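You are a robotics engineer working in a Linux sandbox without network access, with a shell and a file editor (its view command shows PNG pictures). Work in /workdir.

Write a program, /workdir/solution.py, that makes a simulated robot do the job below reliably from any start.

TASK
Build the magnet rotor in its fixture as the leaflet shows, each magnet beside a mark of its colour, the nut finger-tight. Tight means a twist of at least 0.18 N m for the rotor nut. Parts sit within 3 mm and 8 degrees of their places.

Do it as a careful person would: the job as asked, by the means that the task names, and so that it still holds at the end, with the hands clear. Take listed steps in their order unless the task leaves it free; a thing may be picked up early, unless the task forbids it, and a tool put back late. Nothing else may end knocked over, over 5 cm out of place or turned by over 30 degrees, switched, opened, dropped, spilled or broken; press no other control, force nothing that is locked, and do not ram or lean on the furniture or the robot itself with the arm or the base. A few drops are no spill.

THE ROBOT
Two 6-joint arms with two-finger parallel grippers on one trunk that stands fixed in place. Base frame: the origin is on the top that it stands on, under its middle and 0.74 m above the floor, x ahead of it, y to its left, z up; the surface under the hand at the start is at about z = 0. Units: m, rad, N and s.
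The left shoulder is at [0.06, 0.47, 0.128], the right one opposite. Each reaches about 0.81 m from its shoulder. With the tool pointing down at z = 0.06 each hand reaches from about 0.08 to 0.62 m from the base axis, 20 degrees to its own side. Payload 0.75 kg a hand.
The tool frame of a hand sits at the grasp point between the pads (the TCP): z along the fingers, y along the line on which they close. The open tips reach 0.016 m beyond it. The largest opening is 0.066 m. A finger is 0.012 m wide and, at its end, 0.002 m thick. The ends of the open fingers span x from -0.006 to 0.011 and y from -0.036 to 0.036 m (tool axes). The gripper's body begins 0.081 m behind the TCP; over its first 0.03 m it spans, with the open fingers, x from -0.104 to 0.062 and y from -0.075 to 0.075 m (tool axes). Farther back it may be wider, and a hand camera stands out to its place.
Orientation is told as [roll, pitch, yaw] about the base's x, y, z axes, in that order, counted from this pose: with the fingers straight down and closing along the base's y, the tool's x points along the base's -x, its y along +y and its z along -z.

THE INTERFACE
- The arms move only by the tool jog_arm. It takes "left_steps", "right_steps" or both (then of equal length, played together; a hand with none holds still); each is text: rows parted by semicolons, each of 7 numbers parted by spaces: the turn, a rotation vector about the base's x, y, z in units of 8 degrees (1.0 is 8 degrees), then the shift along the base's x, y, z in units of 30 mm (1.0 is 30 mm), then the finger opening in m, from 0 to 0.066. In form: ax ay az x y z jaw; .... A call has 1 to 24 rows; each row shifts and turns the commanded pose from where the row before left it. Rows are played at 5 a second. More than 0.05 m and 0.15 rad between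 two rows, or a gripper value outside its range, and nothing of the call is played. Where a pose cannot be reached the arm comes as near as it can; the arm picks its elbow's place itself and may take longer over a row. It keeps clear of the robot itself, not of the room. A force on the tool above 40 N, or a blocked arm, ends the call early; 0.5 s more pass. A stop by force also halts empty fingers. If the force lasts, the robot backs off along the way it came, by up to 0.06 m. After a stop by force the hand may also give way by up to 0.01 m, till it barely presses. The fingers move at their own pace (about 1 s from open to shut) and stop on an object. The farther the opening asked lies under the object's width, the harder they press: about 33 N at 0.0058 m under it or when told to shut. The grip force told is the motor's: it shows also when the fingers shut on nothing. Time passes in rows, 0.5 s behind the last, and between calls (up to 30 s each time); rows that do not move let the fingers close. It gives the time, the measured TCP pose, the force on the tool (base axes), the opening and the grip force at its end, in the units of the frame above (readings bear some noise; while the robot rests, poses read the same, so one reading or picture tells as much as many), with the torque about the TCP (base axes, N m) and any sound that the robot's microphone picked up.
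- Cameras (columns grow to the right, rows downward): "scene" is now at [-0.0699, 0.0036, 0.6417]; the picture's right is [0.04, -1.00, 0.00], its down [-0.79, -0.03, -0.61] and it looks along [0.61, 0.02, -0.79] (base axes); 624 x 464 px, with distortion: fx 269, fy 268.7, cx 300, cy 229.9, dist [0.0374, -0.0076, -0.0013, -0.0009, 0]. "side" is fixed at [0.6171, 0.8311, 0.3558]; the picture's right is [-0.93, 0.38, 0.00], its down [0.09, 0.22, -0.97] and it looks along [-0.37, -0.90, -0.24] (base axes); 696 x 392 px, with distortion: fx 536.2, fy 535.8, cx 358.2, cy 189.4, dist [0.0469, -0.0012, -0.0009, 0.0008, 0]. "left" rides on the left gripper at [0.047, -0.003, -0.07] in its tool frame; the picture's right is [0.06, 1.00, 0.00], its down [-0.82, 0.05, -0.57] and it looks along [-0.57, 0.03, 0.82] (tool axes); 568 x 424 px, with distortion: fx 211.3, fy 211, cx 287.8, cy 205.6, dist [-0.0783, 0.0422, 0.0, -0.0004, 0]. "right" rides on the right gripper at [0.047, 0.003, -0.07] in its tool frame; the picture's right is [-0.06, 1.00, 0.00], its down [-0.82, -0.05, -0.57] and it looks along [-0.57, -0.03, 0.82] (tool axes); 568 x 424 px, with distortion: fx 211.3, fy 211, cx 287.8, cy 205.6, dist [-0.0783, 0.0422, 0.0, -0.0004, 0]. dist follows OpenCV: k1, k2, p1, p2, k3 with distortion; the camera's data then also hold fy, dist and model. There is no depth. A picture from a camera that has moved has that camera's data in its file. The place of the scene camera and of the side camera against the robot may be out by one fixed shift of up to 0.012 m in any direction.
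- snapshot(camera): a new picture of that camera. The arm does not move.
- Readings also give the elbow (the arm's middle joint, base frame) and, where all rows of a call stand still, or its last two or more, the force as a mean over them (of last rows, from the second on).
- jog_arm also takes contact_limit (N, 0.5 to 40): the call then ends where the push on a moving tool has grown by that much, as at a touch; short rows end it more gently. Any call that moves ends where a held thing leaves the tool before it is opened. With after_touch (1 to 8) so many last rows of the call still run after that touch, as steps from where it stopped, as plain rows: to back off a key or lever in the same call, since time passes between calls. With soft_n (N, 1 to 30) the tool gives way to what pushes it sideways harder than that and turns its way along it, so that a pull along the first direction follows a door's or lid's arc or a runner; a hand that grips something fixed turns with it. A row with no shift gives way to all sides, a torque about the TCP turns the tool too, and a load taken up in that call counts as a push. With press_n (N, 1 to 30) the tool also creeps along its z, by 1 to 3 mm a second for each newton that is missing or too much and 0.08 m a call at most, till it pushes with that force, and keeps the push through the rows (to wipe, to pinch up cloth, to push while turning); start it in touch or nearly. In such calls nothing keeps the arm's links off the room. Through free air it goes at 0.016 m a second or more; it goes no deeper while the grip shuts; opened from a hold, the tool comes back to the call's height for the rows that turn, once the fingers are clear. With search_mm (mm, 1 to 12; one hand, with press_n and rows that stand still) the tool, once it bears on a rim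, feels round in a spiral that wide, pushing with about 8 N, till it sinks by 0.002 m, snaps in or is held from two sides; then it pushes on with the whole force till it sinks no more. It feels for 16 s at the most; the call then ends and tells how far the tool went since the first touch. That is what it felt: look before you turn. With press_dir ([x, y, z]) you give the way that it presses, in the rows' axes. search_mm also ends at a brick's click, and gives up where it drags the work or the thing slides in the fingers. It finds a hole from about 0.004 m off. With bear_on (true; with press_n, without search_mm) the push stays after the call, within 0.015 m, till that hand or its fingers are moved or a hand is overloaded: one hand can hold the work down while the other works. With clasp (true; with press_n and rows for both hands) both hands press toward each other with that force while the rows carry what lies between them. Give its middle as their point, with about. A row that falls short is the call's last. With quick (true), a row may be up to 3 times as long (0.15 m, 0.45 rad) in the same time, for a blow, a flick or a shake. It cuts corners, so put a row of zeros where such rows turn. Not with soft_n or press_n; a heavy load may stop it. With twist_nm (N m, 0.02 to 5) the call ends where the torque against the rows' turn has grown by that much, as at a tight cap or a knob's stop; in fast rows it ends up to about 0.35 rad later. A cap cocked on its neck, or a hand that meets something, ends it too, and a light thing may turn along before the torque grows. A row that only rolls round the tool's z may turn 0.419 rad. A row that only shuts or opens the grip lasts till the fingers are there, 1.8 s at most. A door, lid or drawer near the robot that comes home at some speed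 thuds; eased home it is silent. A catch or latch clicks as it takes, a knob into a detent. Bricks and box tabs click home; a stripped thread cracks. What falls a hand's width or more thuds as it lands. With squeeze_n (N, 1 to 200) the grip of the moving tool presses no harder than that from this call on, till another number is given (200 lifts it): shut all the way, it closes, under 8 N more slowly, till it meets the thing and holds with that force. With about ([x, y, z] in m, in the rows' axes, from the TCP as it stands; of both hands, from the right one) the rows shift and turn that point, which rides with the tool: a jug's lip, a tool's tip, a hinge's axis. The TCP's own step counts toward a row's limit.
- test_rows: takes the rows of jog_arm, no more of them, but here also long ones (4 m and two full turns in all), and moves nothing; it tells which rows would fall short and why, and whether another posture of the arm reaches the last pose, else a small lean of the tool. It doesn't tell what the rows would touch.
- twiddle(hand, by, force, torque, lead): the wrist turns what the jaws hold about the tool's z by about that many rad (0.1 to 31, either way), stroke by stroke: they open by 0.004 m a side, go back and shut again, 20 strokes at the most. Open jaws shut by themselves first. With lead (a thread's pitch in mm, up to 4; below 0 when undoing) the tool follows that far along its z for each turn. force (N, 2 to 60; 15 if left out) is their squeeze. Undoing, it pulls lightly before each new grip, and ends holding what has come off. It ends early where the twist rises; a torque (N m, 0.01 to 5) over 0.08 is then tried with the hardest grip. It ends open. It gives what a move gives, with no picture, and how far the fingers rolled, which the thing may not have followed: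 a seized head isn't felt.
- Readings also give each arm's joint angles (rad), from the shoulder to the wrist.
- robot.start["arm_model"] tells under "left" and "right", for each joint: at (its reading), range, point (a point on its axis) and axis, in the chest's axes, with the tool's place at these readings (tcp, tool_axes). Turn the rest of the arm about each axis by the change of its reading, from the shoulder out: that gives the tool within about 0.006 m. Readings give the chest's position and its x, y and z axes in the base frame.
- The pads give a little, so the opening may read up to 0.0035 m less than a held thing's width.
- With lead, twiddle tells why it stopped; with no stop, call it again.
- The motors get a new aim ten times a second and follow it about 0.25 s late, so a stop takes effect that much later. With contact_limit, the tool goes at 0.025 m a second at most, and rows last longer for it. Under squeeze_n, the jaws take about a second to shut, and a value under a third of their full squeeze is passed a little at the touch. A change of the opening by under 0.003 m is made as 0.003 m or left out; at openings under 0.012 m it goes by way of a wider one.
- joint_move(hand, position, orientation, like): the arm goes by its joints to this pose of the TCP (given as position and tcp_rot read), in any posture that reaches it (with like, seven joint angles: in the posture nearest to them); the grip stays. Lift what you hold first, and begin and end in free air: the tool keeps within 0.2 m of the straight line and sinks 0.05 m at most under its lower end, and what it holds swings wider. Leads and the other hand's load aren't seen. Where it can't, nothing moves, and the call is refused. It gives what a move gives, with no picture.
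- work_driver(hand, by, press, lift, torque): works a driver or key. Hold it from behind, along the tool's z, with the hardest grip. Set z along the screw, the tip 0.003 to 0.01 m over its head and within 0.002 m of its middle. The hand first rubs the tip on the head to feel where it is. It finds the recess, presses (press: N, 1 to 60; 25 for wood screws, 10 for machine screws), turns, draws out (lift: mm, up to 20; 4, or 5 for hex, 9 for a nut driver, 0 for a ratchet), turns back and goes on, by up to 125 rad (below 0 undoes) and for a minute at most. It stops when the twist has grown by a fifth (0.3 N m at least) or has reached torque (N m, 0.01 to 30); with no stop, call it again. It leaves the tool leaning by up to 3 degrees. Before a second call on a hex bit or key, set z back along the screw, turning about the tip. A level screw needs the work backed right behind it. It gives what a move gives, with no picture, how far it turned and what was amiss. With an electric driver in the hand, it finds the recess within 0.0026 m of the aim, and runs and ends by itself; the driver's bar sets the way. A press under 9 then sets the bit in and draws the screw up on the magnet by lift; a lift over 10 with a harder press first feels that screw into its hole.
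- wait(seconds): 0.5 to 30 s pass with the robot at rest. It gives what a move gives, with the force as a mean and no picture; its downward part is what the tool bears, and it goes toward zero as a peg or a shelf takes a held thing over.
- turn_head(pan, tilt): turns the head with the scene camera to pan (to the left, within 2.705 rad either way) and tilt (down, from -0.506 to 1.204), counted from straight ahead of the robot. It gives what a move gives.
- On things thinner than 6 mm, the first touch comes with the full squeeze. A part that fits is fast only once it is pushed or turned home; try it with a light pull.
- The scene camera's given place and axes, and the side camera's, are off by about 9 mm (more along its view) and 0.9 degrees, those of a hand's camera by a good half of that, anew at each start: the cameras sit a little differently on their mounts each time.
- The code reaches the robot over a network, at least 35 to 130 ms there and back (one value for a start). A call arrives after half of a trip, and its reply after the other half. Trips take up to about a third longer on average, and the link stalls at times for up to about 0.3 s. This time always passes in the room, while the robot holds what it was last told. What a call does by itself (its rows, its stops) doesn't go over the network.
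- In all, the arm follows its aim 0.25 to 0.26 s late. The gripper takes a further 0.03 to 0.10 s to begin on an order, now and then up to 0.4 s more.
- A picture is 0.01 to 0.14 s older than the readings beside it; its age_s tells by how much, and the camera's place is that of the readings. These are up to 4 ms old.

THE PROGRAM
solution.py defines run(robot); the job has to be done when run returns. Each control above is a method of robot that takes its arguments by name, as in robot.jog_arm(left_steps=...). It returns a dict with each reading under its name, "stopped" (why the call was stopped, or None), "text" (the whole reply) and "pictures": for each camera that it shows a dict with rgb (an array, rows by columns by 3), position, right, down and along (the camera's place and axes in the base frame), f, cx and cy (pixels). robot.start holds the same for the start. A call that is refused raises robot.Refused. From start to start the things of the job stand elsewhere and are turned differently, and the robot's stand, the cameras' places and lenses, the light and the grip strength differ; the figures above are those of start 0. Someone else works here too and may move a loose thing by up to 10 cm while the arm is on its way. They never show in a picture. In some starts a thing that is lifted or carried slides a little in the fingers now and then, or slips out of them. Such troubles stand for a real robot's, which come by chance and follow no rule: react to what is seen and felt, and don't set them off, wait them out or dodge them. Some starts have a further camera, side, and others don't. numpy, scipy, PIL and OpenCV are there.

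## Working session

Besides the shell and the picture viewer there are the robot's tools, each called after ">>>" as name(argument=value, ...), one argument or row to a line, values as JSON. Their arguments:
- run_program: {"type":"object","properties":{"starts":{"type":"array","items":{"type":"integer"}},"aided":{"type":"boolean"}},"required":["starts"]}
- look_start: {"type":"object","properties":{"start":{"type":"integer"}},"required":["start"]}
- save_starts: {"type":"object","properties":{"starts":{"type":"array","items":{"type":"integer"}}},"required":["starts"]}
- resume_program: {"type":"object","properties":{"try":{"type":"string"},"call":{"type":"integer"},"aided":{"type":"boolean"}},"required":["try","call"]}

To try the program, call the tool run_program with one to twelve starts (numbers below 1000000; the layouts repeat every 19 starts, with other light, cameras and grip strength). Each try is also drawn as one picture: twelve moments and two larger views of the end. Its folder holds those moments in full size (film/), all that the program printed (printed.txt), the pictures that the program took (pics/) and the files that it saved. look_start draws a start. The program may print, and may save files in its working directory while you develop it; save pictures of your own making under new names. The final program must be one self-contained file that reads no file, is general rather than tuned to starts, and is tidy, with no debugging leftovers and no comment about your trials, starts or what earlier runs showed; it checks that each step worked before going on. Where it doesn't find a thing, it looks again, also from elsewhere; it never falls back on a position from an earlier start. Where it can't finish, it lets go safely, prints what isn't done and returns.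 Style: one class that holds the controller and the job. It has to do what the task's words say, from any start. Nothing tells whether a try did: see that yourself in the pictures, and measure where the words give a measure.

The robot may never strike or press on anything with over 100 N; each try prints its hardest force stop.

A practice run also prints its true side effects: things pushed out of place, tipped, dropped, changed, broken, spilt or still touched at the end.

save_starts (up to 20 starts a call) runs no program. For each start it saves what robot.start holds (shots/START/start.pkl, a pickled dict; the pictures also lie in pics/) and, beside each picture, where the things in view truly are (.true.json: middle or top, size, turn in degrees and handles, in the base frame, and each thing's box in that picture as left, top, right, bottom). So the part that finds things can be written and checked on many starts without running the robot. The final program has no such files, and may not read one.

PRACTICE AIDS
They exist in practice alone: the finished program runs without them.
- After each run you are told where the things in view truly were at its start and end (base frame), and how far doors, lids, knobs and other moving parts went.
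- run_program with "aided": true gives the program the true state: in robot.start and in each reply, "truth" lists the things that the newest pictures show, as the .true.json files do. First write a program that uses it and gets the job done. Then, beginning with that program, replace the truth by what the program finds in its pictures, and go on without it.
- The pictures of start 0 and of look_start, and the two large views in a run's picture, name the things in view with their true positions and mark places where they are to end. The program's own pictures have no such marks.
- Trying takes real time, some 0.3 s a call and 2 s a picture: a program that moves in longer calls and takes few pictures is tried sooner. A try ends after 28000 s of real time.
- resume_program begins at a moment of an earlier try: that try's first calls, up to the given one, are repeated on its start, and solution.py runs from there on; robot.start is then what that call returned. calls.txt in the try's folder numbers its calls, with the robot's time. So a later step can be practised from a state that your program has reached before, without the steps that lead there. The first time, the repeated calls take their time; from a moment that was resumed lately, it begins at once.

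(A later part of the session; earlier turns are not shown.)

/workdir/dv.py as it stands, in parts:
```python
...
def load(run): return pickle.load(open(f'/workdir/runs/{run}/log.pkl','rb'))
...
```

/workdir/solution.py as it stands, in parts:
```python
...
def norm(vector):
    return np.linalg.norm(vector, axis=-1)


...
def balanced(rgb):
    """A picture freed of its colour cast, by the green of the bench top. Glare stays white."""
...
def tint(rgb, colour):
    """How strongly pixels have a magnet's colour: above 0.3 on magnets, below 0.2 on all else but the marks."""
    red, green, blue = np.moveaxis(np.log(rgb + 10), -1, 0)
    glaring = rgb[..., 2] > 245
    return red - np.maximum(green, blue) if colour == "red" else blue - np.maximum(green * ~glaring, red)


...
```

View /workdir/runs/071_start1005/film.png

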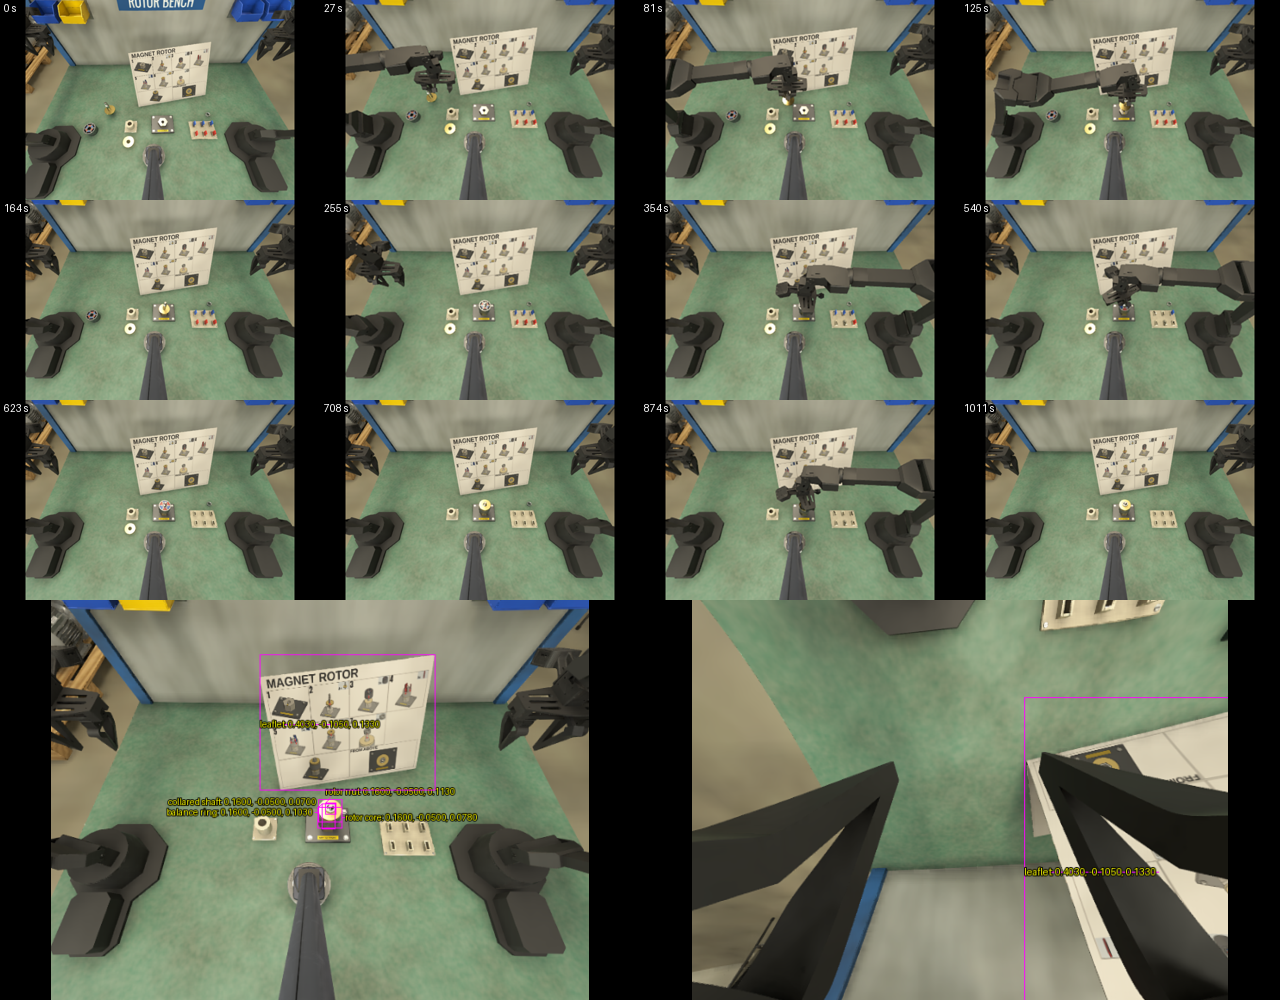

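```bash
cd /workdir; ls runs/071_start1005 runs/071_start1005/film; ls runs/071_start1005/pics | wc -l; ls runs/071_start1005/pics | tail -30; head -5 runs/071_start1005/calls.txt | cut -c1-250; tail -5 runs/071_start1005/calls.txt | cut -c1-250; cat runs/071_start1005/printed.txt
```

```text
runs/071_start1005:
calls.txt
film
film.png
pics
printed.txt
solution.py

runs/071_start1005/film:
00_0s.png
01_27s.png
02_81s.png
03_125s.png
04_164s.png
05_255s.png
06_354s.png
07_540s.png
08_623s.png
09_708s.png
10_874s.png
11_1011s.png
306
658_right.json
658_right.png
659_right.json
659_right.png
663_right.json
663_right.png
664_right.json
664_right.png
666_right.json
666_right.png
667_right.json
667_right.png
684_right.json
684_right.png
696_right.json
696_right.png
704_right.json
704_right.png
721_right.json
721_right.png
734_right.json
734_right.png
745_right.json
745_right.png
758_right.json
758_right.png
769_right.json
769_right.png
809_right.json
809_right.png
1 2.1 s jog_arm
2 2.2 s snapshot
3 5.7 s jog_arm
4 5.8 s snapshot
5 8.2 s turn_head
754 1002.2 s snapshot
755 1003.8 s jog_arm
756 1007.2 s jog_arm
757 1009.2 s jog_arm
758 1010.9 s jog_arm
The rotor is built and its nut is tight.
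```

```bash
cd /workdir && python - <<'E'
import glob,json,cv2,numpy as np,os,re
import solution as S
fix={1000:(.31,.05),1001:(.21,0),1002:(.26,.1),1003:(.11,.05),1004:(.26,-.1),1005:(.16,-.05),1006:(.31,0),1007:(.21,-.1),1008:(.16,.05),1009:(.11,0),1010:(.21,.1),1011:(.31,-.05)}
print(open('runs/071_start1005/pics/809_right.json').read()[:600])
tiles=[]
for s,(x,y) in fix.items():
    best=None
    for f in sorted(glob.glob(f'runs/071_start{s}/pics/*.json'),key=lambda f:int(os.path.basename(f).split('_')[0])):
        if 'scene' in f or 'side' in f: continue
        d=json.load(open(f)); im=cv2.imread(f[:-5]+'.png')
        try:
            pos=np.array(d['position']); R=np.c_[d['right'],d['down'],d['along']]
        except KeyError: continue
        l=R.T@(np.array([x,y,0.098])-pos)
        if l[2]<0.05 or np.linalg.norm(l)>0.2: continue
        u,v=d['f']*l[0]/l[2]+d['cx'],d['f']*l[1]/l[2]+d['cy']
        if not(70<u<498 and 70<v<354): continue
        crop=im[int(v)-70:int(v)+70,int(u)-70:int(u)+70]
        b=S.balanced(im[...,::-1])[int(v)-70:int(v)+70,int(u)-70:int(u)+70]
        sc=min((S.tint(b,'red')>0.25).sum(),(S.tint(b,'blue')>0.25).sum())*np.linalg.norm(l)**2
        if best is None or sc>best[0]: best=(sc,f,crop)
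    t=cv2.resize(best[2],(320,320),interpolation=cv2.INTER_CUBIC)
    cv2.putText(t,f"{s} {os.path.basename(best[1])[:-5]}",(4,16),0,0.5,(0,255,255),1)
    tiles.append(t)
cv2.imwrite('v/final_magnets.png',np.vstack([np.hstack(tiles[i:i+4]) for i in (0,4,8)]))
E
```

```text
{"position": [0.1532, -0.0932, 0.2327], "right": [-0.9808, 0.1909, -0.0398], "down": [0.1338, 0.8067, 0.5756], "along": [0.142, 0.5592, -0.8168], "f": 211.3, "cx": 287.8, "cy": 205.6, "fy": 211.0, "dist": [-0.0783, 0.0422, 0.0, -0.0004, 0], "model": "radial", "age_s": 0.105}
```

View /workdir/runs/071_start1002/film.png

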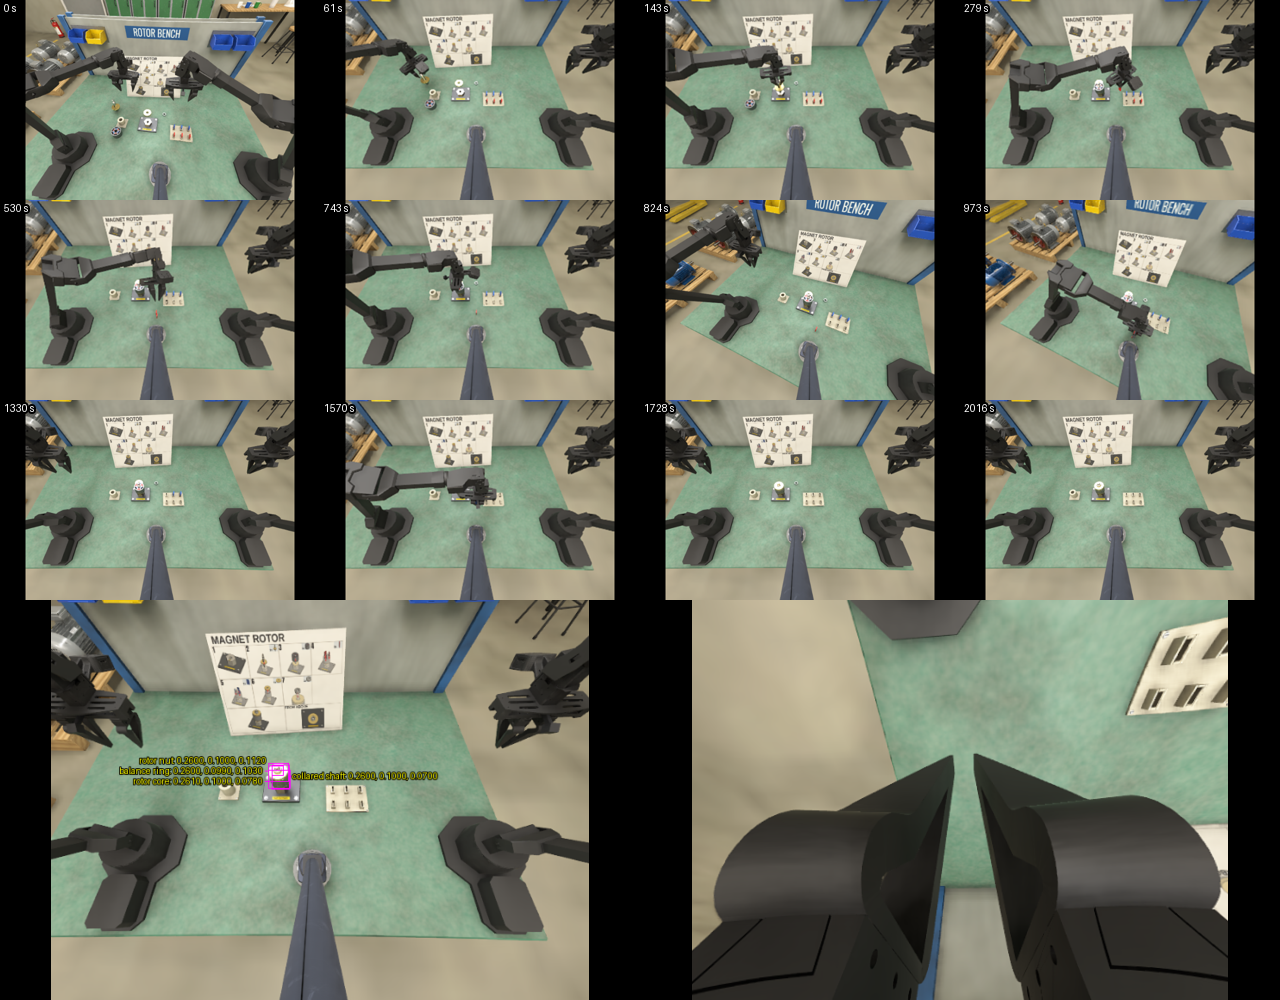

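View /workdir/runs/071_start1007/film.png

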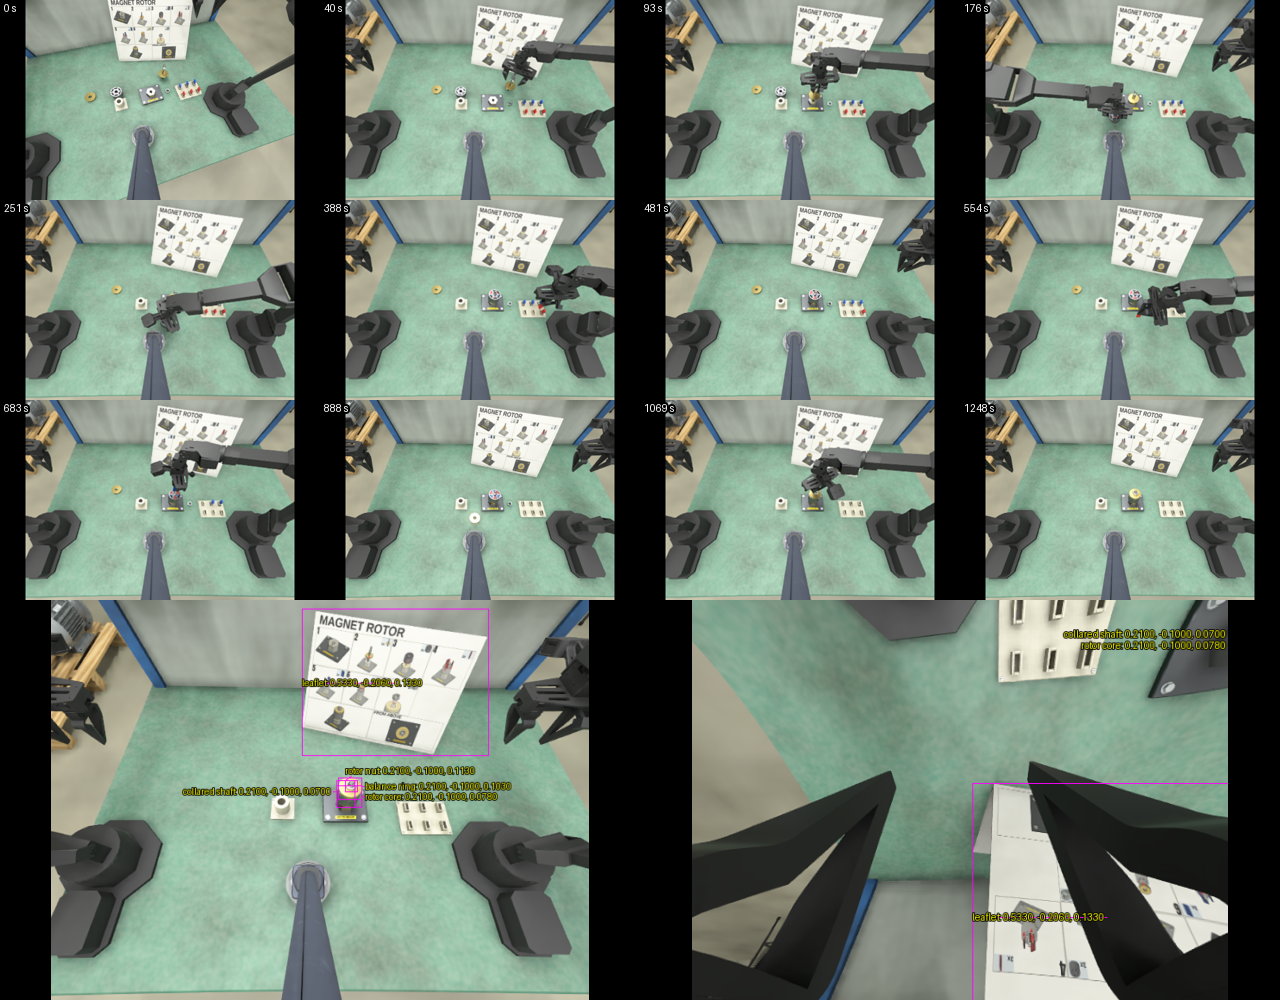

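View /workdir/v/final_magnets.png

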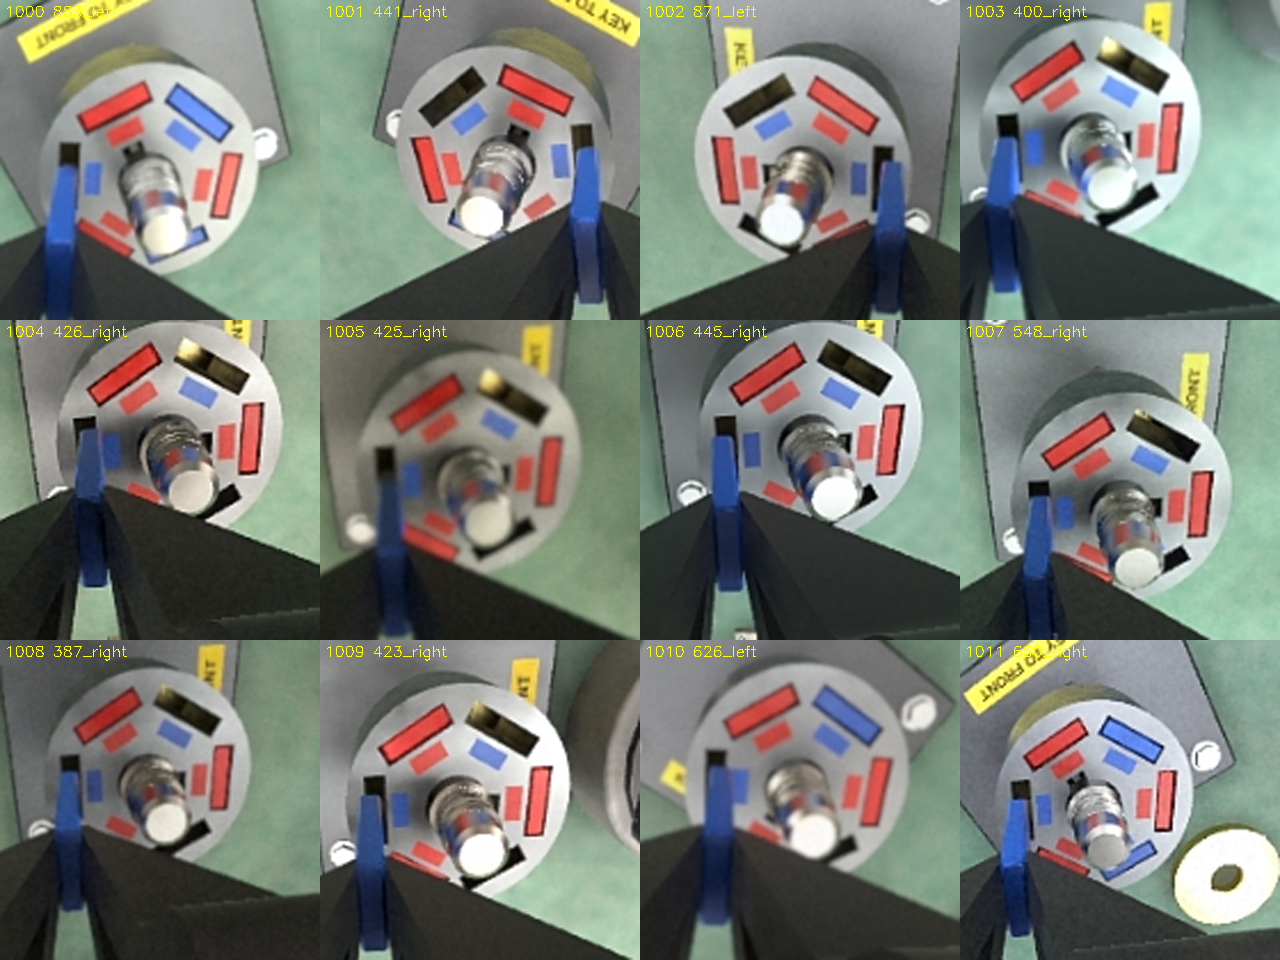

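```bash
cd /workdir && python - <<'E'
import glob,json,cv2,numpy as np,os
fs=[f for f in sorted(glob.glob('runs/071_start1005/pics/*.png'),key=lambda f:int(os.path.basename(f).split('_')[0]))]
names=[os.path.basename(f) for f in fs]
i=[k for k,n in enumerate(names) if 'scene' in n]
print([names[k] for k in i])
k=[k for k in i if 450<int(names[k].split('_')[0])][0]
a=cv2.imread(fs[k-1]); b=cv2.imread(fs[-1]); print(names[k-1],names[-1])
cv2.imwrite('v/final_1005.png',np.hstack([cv2.resize(x[:300,100:480],None,fx=1.7,fy=1.7,interpolation=cv2.INTER_CUBIC) for x in (a,b)]))
E
for s in 1000 1002 1010 1011 1009; do echo == $s; cat runs/071_start$s/printed.txt | cut -c1-110; grep -v "jog_arm$\|snapshot$" runs/071_start$s/calls.txt | tr '\n' ';' | cut -c1-900; echo; done; cmp solution.py runs/071_start1000/solution.py && echo same
```

```text
['000_scene.png', '007_scene.png', '009_scene.png', '147_scene.png', '569_scene.png', '629_scene.png']
562_right.png 809_right.png
== 1000
Trouble: the right arm was stopped: stopped in row 6 (right hand): the held thing left the tool; the commanded
The rotor is built and its nut is tight.
5 9.8 s turn_head;7 11.2 s turn_head;103 130.6 s turn_head;738 1005.9 s joint_move;742 1012.8 s turn_head;851 1159.3 s turn_head;907 1228.2 s turn_head;963 1308.0 s turn_head;1138 1599.1 s joint_move;

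== 1002
Trouble: the left arm was stopped: stopped in row 5 (left hand): the held thing left the tool; the commanded p
Trouble: the left arm was stopped: stopped in row 6 (left hand): the held thing left the tool; the commanded p
Trouble: the red magnet is no longer where it was
Trouble: the left arm was stopped: stopped in row 6 (left hand): the held thing left the tool; the commanded p
Trouble: the right arm was stopped: stopped in row 6 (right hand): the held thing left the tool; the commanded
The rotor is built and its nut is tight.
5 9.8 s turn_head;7 11.4 s turn_head;9 13.0 s turn_head;61 77.4 s joint_move;65 86.0 s turn_head;141 175.2 s turn_head;329 433.5 s joint_move;333 441.7 s turn_head;530 761.2 s turn_head;532 762.9 s turn_head;534 764.9 s turn_head;556 821.8 s turn_head;558 823.5 s turn_head;560 825.6 s turn_head;595 913.2 s joint_move;599 921.6 s turn_head;601 923.4 s turn_head;868 1323.2 s joint_move;872 1330.4 s turn_head;1051 1602.0 s turn_head;1094 1663.7 s turn_head;1149 1727.4 s turn_head;1310 2003.6 s joint_move;

== 1010
Trouble: the right arm was stopped: stopped in row 7 (right hand): the held thing left the tool; the commanded
The rotor is built and its nut is tight.
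5 10.1 s turn_head;7 11.5 s turn_head;113 141.7 s turn_head;713 960.5 s turn_head;769 1026.4 s turn_head;798 1069.5 s joint_move;803 1078.5 s turn_head;974 1372.0 s joint_move;

== 1011
Trouble: the right arm was stopped: stopped in row 5 (right hand): the held thing left the tool; the commanded
The rotor is built and its nut is tight.
5 10.2 s turn_head;7 11.6 s turn_head;81 128.1 s turn_head;170 239.1 s turn_head;218 303.5 s turn_head;249 343.7 s joint_move;254 355.7 s turn_head;639 789.7 s turn_head;689 868.9 s turn_head;757 946.6 s turn_head;914 1225.1 s joint_move;

== 1009
Trouble: the red magnet cannot be mounted as it is held
The rotor is built and its nut is tight.
5 7.4 s turn_head;7 8.7 s turn_head;95 118.3 s turn_head;524 638.9 s turn_head;581 706.0 s turn_head;771 1008.8 s joint_move;

same
```

View /workdir/v/final_1005.png

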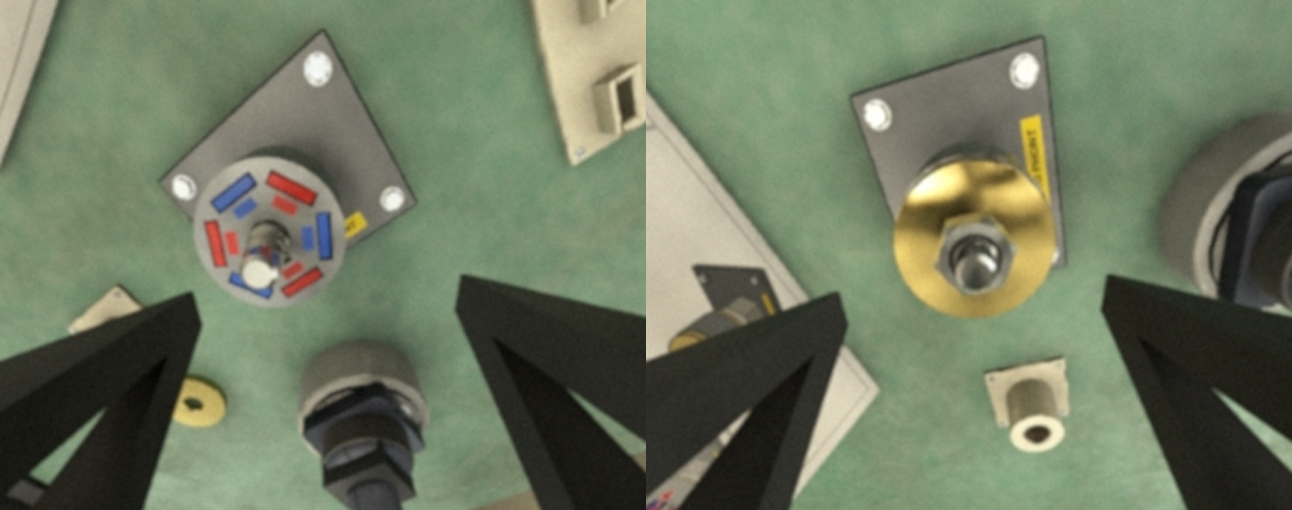

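>>> run_program(
  starts=[1012,1013,1014,1015,1016,1017,1018,1019,1020,1021,1022,1023],
  aided=false,
)

```text
start 1012: the program ran to its end; ended at 1019 s after 782 calls; force stops 0; side effects: none; picture: runs/072_start1012/film.png
truly, at the start (base frame, m): collared shaft middle [0.149, -0.102, 0.06], turned -114.0 degrees; rotor core middle [0.052, 0.253, 0.02], turned -87.0 degrees; red magnet middle [0.149, -0.216, 0.026], turned -90.0 degrees; blue magnet middle [0.201, -0.216, 0.026], turned -90.0 degrees; red magnet middle [0.149, -0.26, 0.026], turned -90.0 degrees; blue magnet middle [0.201, -0.26, 0.026], turned -90.0 degrees; red magnet middle [0.149, -0.304, 0.026], turned -90.0 degrees; blue magnet middle [0.201, -0.304, 0.026], turned -90.0 degrees; balance ring middle [0.178, 0.284, 0.005], turned 105.0 degrees; rotor nut middle [0.3, -0.098, 0.006], turned 67.0 degrees; leaflet middle [0.482, -0.087, 0.133], turned -74.0 degrees
truly, at the end (base frame, m): collared shaft middle [0.21, -0.05, 0.07], turned -94.0 degrees; rotor core middle [0.21, -0.05, 0.078], turned -94.0 degrees; red magnet middle [0.222, -0.033, 0.078], turned 56.0 degrees; blue magnet middle [0.231, -0.052, 0.078], turned -4.0 degrees; red magnet middle [0.189, -0.049, 0.078], turned -4.0 degrees; blue magnet middle [0.201, -0.031, 0.078], turned -64.0 degrees; red magnet middle [0.219, -0.069, 0.078], turned -64.0 degrees; blue magnet middle [0.198, -0.068, 0.078], turned 56.0 degrees; balance ring middle [0.21, -0.051, 0.103], turned -118.0 degrees; rotor nut middle [0.21, -0.05, 0.113], turned 114.0 degrees; leaflet middle [0.482, -0.087, 0.133], turned -74.0 degrees
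Trouble: the right arm was stopped: stopped in row 6 (right hand): the held thing left the tool; the commanded pose is now the measured one
The rotor is built and its nut is tight.

start 1013: the program ran to its end; ended at 954 s after 746 calls; force stops 0; side effects: none; picture: runs/072_start1013/film.png
truly, at the start (base frame, m): collared shaft middle [0.404, 0.146, 0.06], turned 32.0 degrees; rotor core middle [0.417, -0.032, 0.02], turned -18.0 degrees; red magnet middle [0.249, -0.166, 0.026], turned -90.0 degrees; blue magnet middle [0.301, -0.166, 0.026], turned -90.0 degrees; red magnet middle [0.249, -0.21, 0.026], turned -90.0 degrees; blue magnet middle [0.301, -0.21, 0.026], turned -90.0 degrees; red magnet middle [0.249, -0.254, 0.026], turned -90.0 degrees; blue magnet middle [0.301, -0.254, 0.026], turned -90.0 degrees; balance ring middle [0.359, 0.395, 0.005], turned 118.0 degrees; rotor nut middle [0.48, -0.234, 0.006], turned -174.0 degrees; leaflet middle [0.621, 0.08, 0.133], turned -92.0 degrees
truly, at the end (base frame, m): collared shaft middle [0.31, 0.0, 0.07], turned -89.0 degrees; rotor core middle [0.31, 0.0, 0.078], turned -90.0 degrees; red magnet middle [0.321, 0.018, 0.078], turned 60.0 degrees; blue magnet middle [0.331, 0.0, 0.078], turned -180.0 degrees; red magnet middle [0.289, 0.0, 0.078], turned 0.0 degrees; blue magnet middle [0.3, 0.018, 0.078], turned -60.0 degrees; red magnet middle [0.321, -0.018, 0.078], turned 120.0 degrees; blue magnet middle [0.3, -0.018, 0.078], turned 60.0 degrees; balance ring middle [0.31, 0.0, 0.103], turned -131.0 degrees; rotor nut middle [0.31, 0.0, 0.113], turned -143.0 degrees
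The rotor is built and its nut is tight.

start 1014: the program ran to its end; ended at 1220 s after 882 calls; force stops 0; side effects: none; picture: runs/072_start1014/film.png
truly, at the start (base frame, m): collared shaft middle [0.25, 0.407, 0.06], turned 19.0 degrees; rotor core middle [0.36, 0.188, 0.02], turned -138.0 degrees; red magnet middle [0.149, -0.116, 0.026], turned -90.0 degrees; blue magnet middle [0.201, -0.116, 0.026], turned -90.0 degrees; red magnet middle [0.149, -0.16, 0.026], turned -90.0 degrees; blue magnet middle [0.201, -0.16, 0.026], turned -90.0 degrees; red magnet middle [0.149, -0.204, 0.026], turned -90.0 degrees; blue magnet middle [0.201, -0.204, 0.026], turned -90.0 degrees; balance ring middle [0.336, -0.066, 0.005], turned 119.0 degrees; rotor nut middle [0.266, -0.226, 0.006], turned 118.0 degrees; leaflet middle [0.565, 0.099, 0.133], turned -93.0 degrees
truly, at the end (base frame, m): collared shaft middle [0.21, 0.05, 0.07], turned -90.0 degrees; rotor core middle [0.21, 0.05, 0.078], turned -90.0 degrees; red magnet middle [0.22, 0.068, 0.078], turned -120.0 degrees; blue magnet middle [0.231, 0.049, 0.078], turned 179.0 degrees; red magnet middle [0.189, 0.049, 0.078], turned 0.0 degrees; blue magnet middle [0.2, 0.067, 0.078], turned 120.0 degrees; red magnet middle [0.22, 0.031, 0.078], turned -60.0 degrees; blue magnet middle [0.199, 0.031, 0.078], turned 60.0 degrees; balance ring middle [0.21, 0.05, 0.103], turned -14.0 degrees; rotor nut middle [0.21, 0.05, 0.113], turned 180.0 degrees
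Trouble: the blue magnet cannot be mounted as it is held
The rotor is built and its nut is tight.

start 1015: the program ran to its end; ended at 1411 s after 996 calls; force stops 0; side effects: none; picture: runs/072_start1015/film.png
truly, at the start (base frame, m): collared shaft middle [0.439, 0.186, 0.06], turned 159.0 degrees; rotor core middle [0.516, 0.294, 0.02], turned -58.0 degrees; red magnet middle [0.299, -0.116, 0.026], turned -90.0 degrees; blue magnet middle [0.351, -0.116, 0.026], turned -90.0 degrees; red magnet middle [0.299, -0.16, 0.026], turned -90.0 degrees; blue magnet middle [0.351, -0.16, 0.026], turned -90.0 degrees; red magnet middle [0.299, -0.204, 0.026], turned -90.0 degrees; blue magnet middle [0.351, -0.204, 0.026], turned -90.0 degrees; balance ring middle [0.141, 0.152, 0.005], turned 32.0 degrees; rotor nut middle [0.416, -0.176, 0.006], turned -136.0 degrees; leaflet middle [0.657, -0.004, 0.133], turned -76.0 degrees
truly, at the end (base frame, m): collared shaft middle [0.36, 0.05, 0.07], turned -91.0 degrees; rotor core middle [0.36, 0.05, 0.078], turned -90.0 degrees; red magnet middle [0.371, 0.068, 0.078], turned -120.0 degrees; blue magnet middle [0.381, 0.05, 0.078], turned 179.0 degrees; red magnet middle [0.339, 0.05, 0.078], turned 180.0 degrees; blue magnet middle [0.35, 0.068, 0.078], turned -60.0 degrees; red magnet middle [0.371, 0.031, 0.078], turned -60.0 degrees; blue magnet middle [0.349, 0.032, 0.078], turned -120.0 degrees; balance ring middle [0.36, 0.05, 0.103], turned -60.0 degrees; rotor nut middle [0.36, 0.05, 0.113], turned 174.0 degrees
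The rotor is built and its nut is tight.

start 1016: the program ran to its end; ended at 1082 s after 845 calls; force stops 0; side effects: none; picture: runs/072_start1016/film.png
truly, at the start (base frame, m): collared shaft middle [0.143, -0.018, 0.06], turned 71.0 degrees; rotor core middle [0.353, 0.278, 0.02], turned 13.0 degrees; red magnet middle [0.249, -0.166, 0.026], turned -90.0 degrees; blue magnet middle [0.301, -0.166, 0.026], turned -90.0 degrees; red magnet middle [0.249, -0.21, 0.026], turned -90.0 degrees; blue magnet middle [0.301, -0.21, 0.026], turned -90.0 degrees; red magnet middle [0.249, -0.254, 0.026], turned -90.0 degrees; blue magnet middle [0.301, -0.254, 0.026], turned -90.0 degrees; balance ring middle [0.255, 0.277, 0.005], turned -28.0 degrees; rotor nut middle [0.302, -0.081, 0.006], turned -151.0 degrees; leaflet middle [0.565, 0.035, 0.133], turned -85.0 degrees
truly, at the end (base frame, m): collared shaft middle [0.31, 0.0, 0.07], turned -90.0 degrees; rotor core middle [0.31, 0.0, 0.078], turned -89.0 degrees; red magnet middle [0.32, 0.018, 0.078], turned 61.0 degrees; blue magnet middle [0.331, 0.0, 0.078], turned 1.0 degrees; red magnet middle [0.289, -0.001, 0.078], turned 1.0 degrees; blue magnet middle [0.299, 0.018, 0.078], turned -59.0 degrees; red magnet middle [0.321, -0.018, 0.078], turned 121.0 degrees; blue magnet middle [0.3, -0.018, 0.078], turned 62.0 degrees; balance ring middle [0.31, 0.0, 0.103], turned 128.0 degrees; rotor nut middle [0.31, 0.0, 0.113], turned -80.0 degrees
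The rotor is built and its nut is tight.

start 1017: the program ran to its end; ended at 926 s after 724 calls; force stops 0; side effects: none; picture: runs/072_start1017/film.png
truly, at the start (base frame, m): collared shaft middle [0.186, -0.147, 0.06], turned 101.0 degrees; rotor core middle [0.101, -0.136, 0.02], turned -180.0 degrees; red magnet middle [0.149, -0.216, 0.026], turned -90.0 degrees; blue magnet middle [0.201, -0.216, 0.026], turned -90.0 degrees; red magnet middle [0.149, -0.26, 0.026], turned -90.0 degrees; blue magnet middle [0.201, -0.26, 0.026], turned -90.0 degrees; red magnet middle [0.149, -0.304, 0.026], turned -90.0 degrees; blue magnet middle [0.201, -0.304, 0.026], turned -90.0 degrees; balance ring middle [0.197, 0.239, 0.005], turned 26.0 degrees; rotor nut middle [0.275, -0.173, 0.006], turned 105.0 degrees; leaflet middle [0.47, -0.142, 0.133], turned -81.0 degrees
truly, at the end (base frame, m): collared shaft middle [0.21, -0.05, 0.07], turned -89.0 degrees; rotor core middle [0.21, -0.05, 0.078], turned -90.0 degrees; red magnet middle [0.221, -0.032, 0.078], turned 60.0 degrees; blue magnet middle [0.231, -0.05, 0.078], turned 0.0 degrees; red magnet middle [0.189, -0.05, 0.078], turned 0.0 degrees; blue magnet middle [0.2, -0.032, 0.078], turned -60.0 degrees; red magnet middle [0.221, -0.069, 0.078], turned -60.0 degrees; blue magnet middle [0.2, -0.069, 0.078], turned 60.0 degrees; balance ring middle [0.21, -0.05, 0.103], turned 176.0 degrees; rotor nut middle [0.21, -0.05, 0.113], turned 97.0 degrees; leaflet middle [0.47, -0.142, 0.133], turned -81.0 degrees
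The rotor is built and its nut is tight.

start 1018: the program ran to its end; ended at 1133 s after 864 calls; force stops 0; side effects: none; picture: runs/072_start1018/film.png
truly, at the start (base frame, m): collared shaft middle [0.436, 0.146, 0.06], turned -105.0 degrees; rotor core middle [0.376, -0.007, 0.02], turned 120.0 degrees; red magnet middle [0.199, -0.216, 0.026], turned -90.0 degrees; blue magnet middle [0.251, -0.216, 0.026], turned -90.0 degrees; red magnet middle [0.199, -0.26, 0.026], turned -90.0 degrees; blue magnet middle [0.251, -0.26, 0.026], turned -90.0 degrees; red magnet middle [0.199, -0.304, 0.026], turned -90.0 degrees; blue magnet middle [0.251, -0.304, 0.026], turned -90.0 degrees; balance ring middle [0.222, 0.046, 0.005], turned 9.0 degrees; rotor nut middle [0.418, -0.216, 0.006], turned 137.0 degrees; leaflet middle [0.598, -0.065, 0.133], turned -91.0 degrees
truly, at the end (base frame, m): collared shaft middle [0.26, -0.05, 0.07], turned -91.0 degrees; rotor core middle [0.26, -0.05, 0.078], turned -91.0 degrees; red magnet middle [0.271, -0.033, 0.078], turned 60.0 degrees; blue magnet middle [0.282, -0.051, 0.078], turned -1.0 degrees; red magnet middle [0.239, -0.05, 0.078], turned 0.0 degrees; blue magnet middle [0.25, -0.032, 0.078], turned -61.0 degrees; red magnet middle [0.271, -0.069, 0.078], turned -61.0 degrees; blue magnet middle [0.25, -0.068, 0.078], turned 58.0 degrees; balance ring middle [0.26, -0.05, 0.103], turned 9.0 degrees; rotor nut middle [0.26, -0.05, 0.113], turned 97.0 degrees
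The rotor is built and its nut is tight.

start 1019: the program ran to its end; ended at 1490 s after 1033 calls; force stops 0; side effects: none; picture: runs/072_start1019/film.png
truly, at the start (base frame, m): collared shaft middle [0.401, 0.202, 0.06], turned 57.0 degrees; rotor core middle [0.111, 0.323, 0.02], turned -139.0 degrees; red magnet middle [0.249, -0.116, 0.026], turned -90.0 degrees; blue magnet middle [0.301, -0.116, 0.026], turned -90.0 degrees; red magnet middle [0.249, -0.16, 0.026], turned -90.0 degrees; blue magnet middle [0.301, -0.16, 0.026], turned -90.0 degrees; red magnet middle [0.249, -0.204, 0.026], turned -90.0 degrees; blue magnet middle [0.301, -0.204, 0.026], turned -90.0 degrees; balance ring middle [0.13, 0.154, 0.005], turned 129.0 degrees; rotor nut middle [0.409, 0.023, 0.006], turned -75.0 degrees; leaflet middle [0.587, 0.118, 0.133], turned -97.0 degrees
truly, at the end (base frame, m): collared shaft middle [0.31, 0.05, 0.07], turned -89.0 degrees; rotor core middle [0.31, 0.05, 0.078], turned -90.0 degrees; red magnet middle [0.32, 0.068, 0.078], turned -120.0 degrees; blue magnet middle [0.331, 0.05, 0.078], turned 179.0 degrees; red magnet middle [0.289, 0.05, 0.078], turned -180.0 degrees; blue magnet middle [0.299, 0.068, 0.078], turned -60.0 degrees; red magnet middle [0.32, 0.032, 0.078], turned 120.0 degrees; blue magnet middle [0.299, 0.032, 0.078], turned -120.0 degrees; balance ring middle [0.31, 0.05, 0.103], turned 167.0 degrees; rotor nut middle [0.31, 0.05, 0.113], turned -22.0 degrees
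The rotor is built and its nut is tight.

start 1020: the program ran to its end; ended at 958 s after 721 calls; force stops 0; side effects: none; picture: runs/072_start1020/film.png
truly, at the start (base frame, m): collared shaft middle [0.124, -0.077, 0.06], turned 140.0 degrees; rotor core middle [0.16, 0.09, 0.02], turned 33.0 degrees; red magnet middle [0.149, -0.166, 0.026], turned -90.0 degrees; blue magnet middle [0.201, -0.166, 0.026], turned -90.0 degrees; red magnet middle [0.149, -0.21, 0.026], turned -90.0 degrees; blue magnet middle [0.201, -0.21, 0.026], turned -90.0 degrees; red magnet middle [0.149, -0.254, 0.026], turned -90.0 degrees; blue magnet middle [0.201, -0.254, 0.026], turned -90.0 degrees; balance ring middle [0.251, 0.236, 0.005], turned -158.0 degrees; rotor nut middle [0.25, -0.12, 0.006], turned 9.0 degrees; leaflet middle [0.5, -0.051, 0.133], turned -83.0 degrees
truly, at the end (base frame, m): collared shaft middle [0.21, 0.0, 0.07], turned -90.0 degrees; rotor core middle [0.21, 0.0, 0.078], turned -91.0 degrees; red magnet middle [0.221, 0.018, 0.078], turned 60.0 degrees; blue magnet middle [0.232, 0.0, 0.078], turned -1.0 degrees; red magnet middle [0.19, 0.0, 0.078], turned -1.0 degrees; blue magnet middle [0.2, 0.018, 0.078], turned -61.0 degrees; red magnet middle [0.221, -0.018, 0.078], turned -60.0 degrees; blue magnet middle [0.2, -0.018, 0.078], turned 59.0 degrees; balance ring middle [0.21, 0.0, 0.103], turned -141.0 degrees; rotor nut middle [0.21, 0.0, 0.113], turned 58.0 degrees
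The rotor is built and its nut is tight.

start 1021: the program ran to its end; ended at 1369 s after 966 calls; force stops 0; side effects: none; picture: runs/072_start1021/film.png
truly, at the start (base frame, m): collared shaft middle [0.344, 0.337, 0.06], turned 136.0 degrees; rotor core middle [0.177, 0.276, 0.02], turned 164.0 degrees; red magnet middle [0.199, -0.066, 0.026], turned -90.0 degrees; blue magnet middle [0.251, -0.066, 0.026], turned -90.0 degrees; red magnet middle [0.199, -0.11, 0.026], turned -90.0 degrees; blue magnet middle [0.251, -0.11, 0.026], turned -90.0 degrees; red magnet middle [0.199, -0.154, 0.026], turned -90.0 degrees; blue magnet middle [0.251, -0.154, 0.026], turned -90.0 degrees; balance ring middle [0.348, 0.12, 0.005], turned -126.0 degrees; rotor nut middle [0.348, 0.0, 0.006], turned 177.0 degrees; leaflet middle [0.6, 0.104, 0.133], turned -85.0 degrees
truly, at the end (base frame, m): collared shaft middle [0.26, 0.1, 0.07], turned -91.0 degrees; rotor core middle [0.26, 0.1, 0.078], turned -90.0 degrees; red magnet middle [0.271, 0.118, 0.078], turned -120.0 degrees; blue magnet middle [0.281, 0.1, 0.078], turned -180.0 degrees; red magnet middle [0.239, 0.1, 0.078], turned 180.0 degrees; blue magnet middle [0.25, 0.118, 0.078], turned 120.0 degrees; red magnet middle [0.27, 0.081, 0.078], turned 120.0 degrees; blue magnet middle [0.25, 0.081, 0.078], turned -120.0 degrees; balance ring middle [0.26, 0.1, 0.103], turned -166.0 degrees; rotor nut middle [0.26, 0.1, 0.113], turned 156.0 degrees
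The rotor is built and its nut is tight.

start 1022: the program ran to its end; ended at 1132 s after 835 calls; force stops 0; side effects: none; picture: runs/072_start1022/film.png
truly, at the start (base frame, m): collared shaft middle [0.155, 0.312, 0.06], turned -47.0 degrees; rotor core middle [0.241, 0.138, 0.02], turned -38.0 degrees; red magnet middle [0.049, -0.116, 0.026], turned -90.0 degrees; blue magnet middle [0.101, -0.116, 0.026], turned -90.0 degrees; red magnet middle [0.049, -0.16, 0.026], turned -90.0 degrees; blue magnet middle [0.101, -0.16, 0.026], turned -90.0 degrees; red magnet middle [0.049, -0.204, 0.026], turned -90.0 degrees; blue magnet middle [0.101, -0.204, 0.026], turned -90.0 degrees; balance ring middle [0.263, 0.343, 0.005], turned -169.0 degrees; rotor nut middle [0.175, 0.032, 0.006], turned -121.0 degrees; leaflet middle [0.439, 0.072, 0.133], turned -99.0 degrees
truly, at the end (base frame, m): collared shaft middle [0.11, 0.05, 0.07], turned -90.0 degrees; rotor core middle [0.11, 0.05, 0.078], turned -89.0 degrees; red magnet middle [0.121, 0.068, 0.078], turned 61.0 degrees; blue magnet middle [0.131, 0.05, 0.078], turned 1.0 degrees; red magnet middle [0.09, 0.049, 0.078], turned -179.0 degrees; blue magnet middle [0.099, 0.068, 0.078], turned -59.0 degrees; red magnet middle [0.121, 0.031, 0.078], turned 121.0 degrees; blue magnet middle [0.1, 0.031, 0.078], turned 61.0 degrees; balance ring middle [0.11, 0.05, 0.103], turned 151.0 degrees; rotor nut middle [0.11, 0.05, 0.113], turned -104.0 degrees; leaflet middle [0.439, 0.072, 0.133], turned -99.0 degrees
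Trouble: the core is no longer where it was
The rotor is built and its nut is tight.

start 1023: the program ran to its end; ended at 1039 s after 841 calls; force stops 0; side effects: none; picture: runs/072_start1023/film.png
truly, at the start (base frame, m): collared shaft middle [0.17, 0.04, 0.06], turned 102.0 degrees; rotor core middle [0.364, 0.017, 0.02], turned -31.0 degrees; red magnet middle [0.199, -0.266, 0.026], turned -90.0 degrees; blue magnet middle [0.251, -0.266, 0.026], turned -90.0 degrees; red magnet middle [0.199, -0.31, 0.026], turned -90.0 degrees; blue magnet middle [0.251, -0.31, 0.026], turned -90.0 degrees; red magnet middle [0.199, -0.354, 0.026], turned -90.0 degrees; blue magnet middle [0.251, -0.354, 0.026], turned -90.0 degrees; balance ring middle [0.318, 0.17, 0.005], turned -35.0 degrees; rotor nut middle [0.265, -0.227, 0.006], turned -27.0 degrees; leaflet middle [0.562, 0.017, 0.133], turned -80.0 degrees
truly, at the end (base frame, m): collared shaft middle [0.26, -0.1, 0.07], turned -94.0 degrees; rotor core middle [0.26, -0.101, 0.078], turned -94.0 degrees; red magnet middle [0.272, -0.083, 0.078], turned 56.0 degrees; blue magnet middle [0.281, -0.102, 0.078], turned -4.0 degrees; red magnet middle [0.239, -0.099, 0.078], turned -4.0 degrees; blue magnet middle [0.251, -0.082, 0.078], turned -64.0 degrees; red magnet middle [0.269, -0.12, 0.078], turned -64.0 degrees; blue magnet middle [0.248, -0.118, 0.078], turned 56.0 degrees; balance ring middle [0.26, -0.101, 0.103], turned -57.0 degrees; rotor nut middle [0.26, -0.1, 0.113], turned 96.0 degrees
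The rotor is built and its nut is tight.
```

View /workdir/runs/072_start1023/film.png

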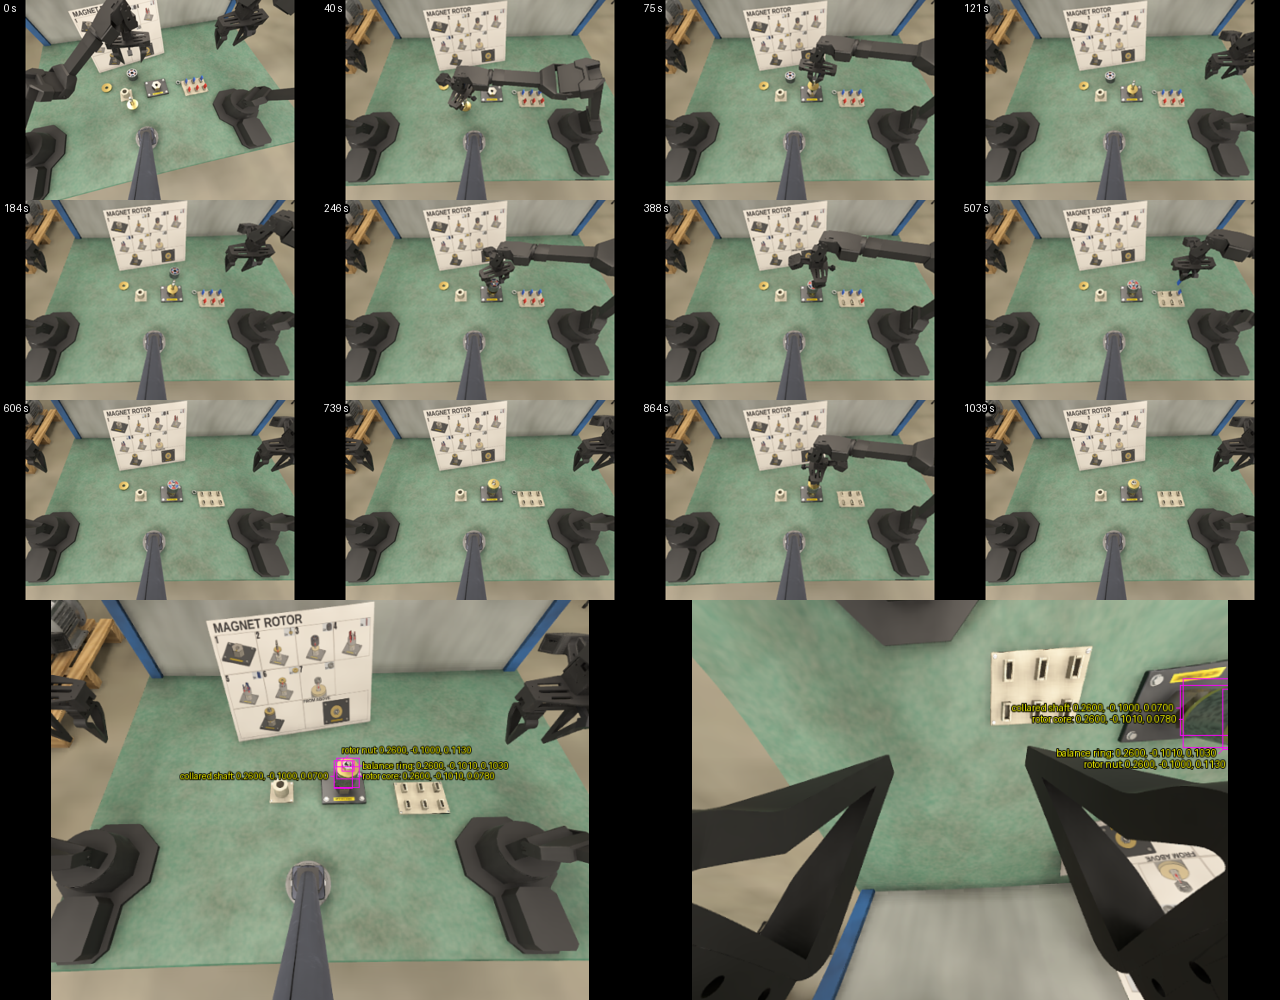

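```bash
cd /workdir; cmp solution.py runs/072_start1023/solution.py && cmp solution.py solution_final1.py && echo "solution.py is the tested file"; grep -n "truth\|open(\|pickle\|imwrite\|sleep" solution.py; cat runs/07[12]_start10*/printed.txt | sed 's/stopped in row.*left the tool.*/held thing left the tool/' | sort | uniq -c; grep -l "left the tool" runs/07[12]_start10*/printed.txt | wc -l
```

```text
solution.py is the tested file
     24 The rotor is built and its nut is tight.
      1 Trouble: the blue magnet cannot be mounted as it is held
      2 Trouble: the core is no longer where it was
      3 Trouble: the left arm was stopped: held thing left the tool
      1 Trouble: the red magnet cannot be mounted as it is held
      1 Trouble: the red magnet is no longer where it was
      5 Trouble: the right arm was stopped: held thing left the tool
      5 Trouble: the right arm was stopped: it came too near the robot's body
5
```

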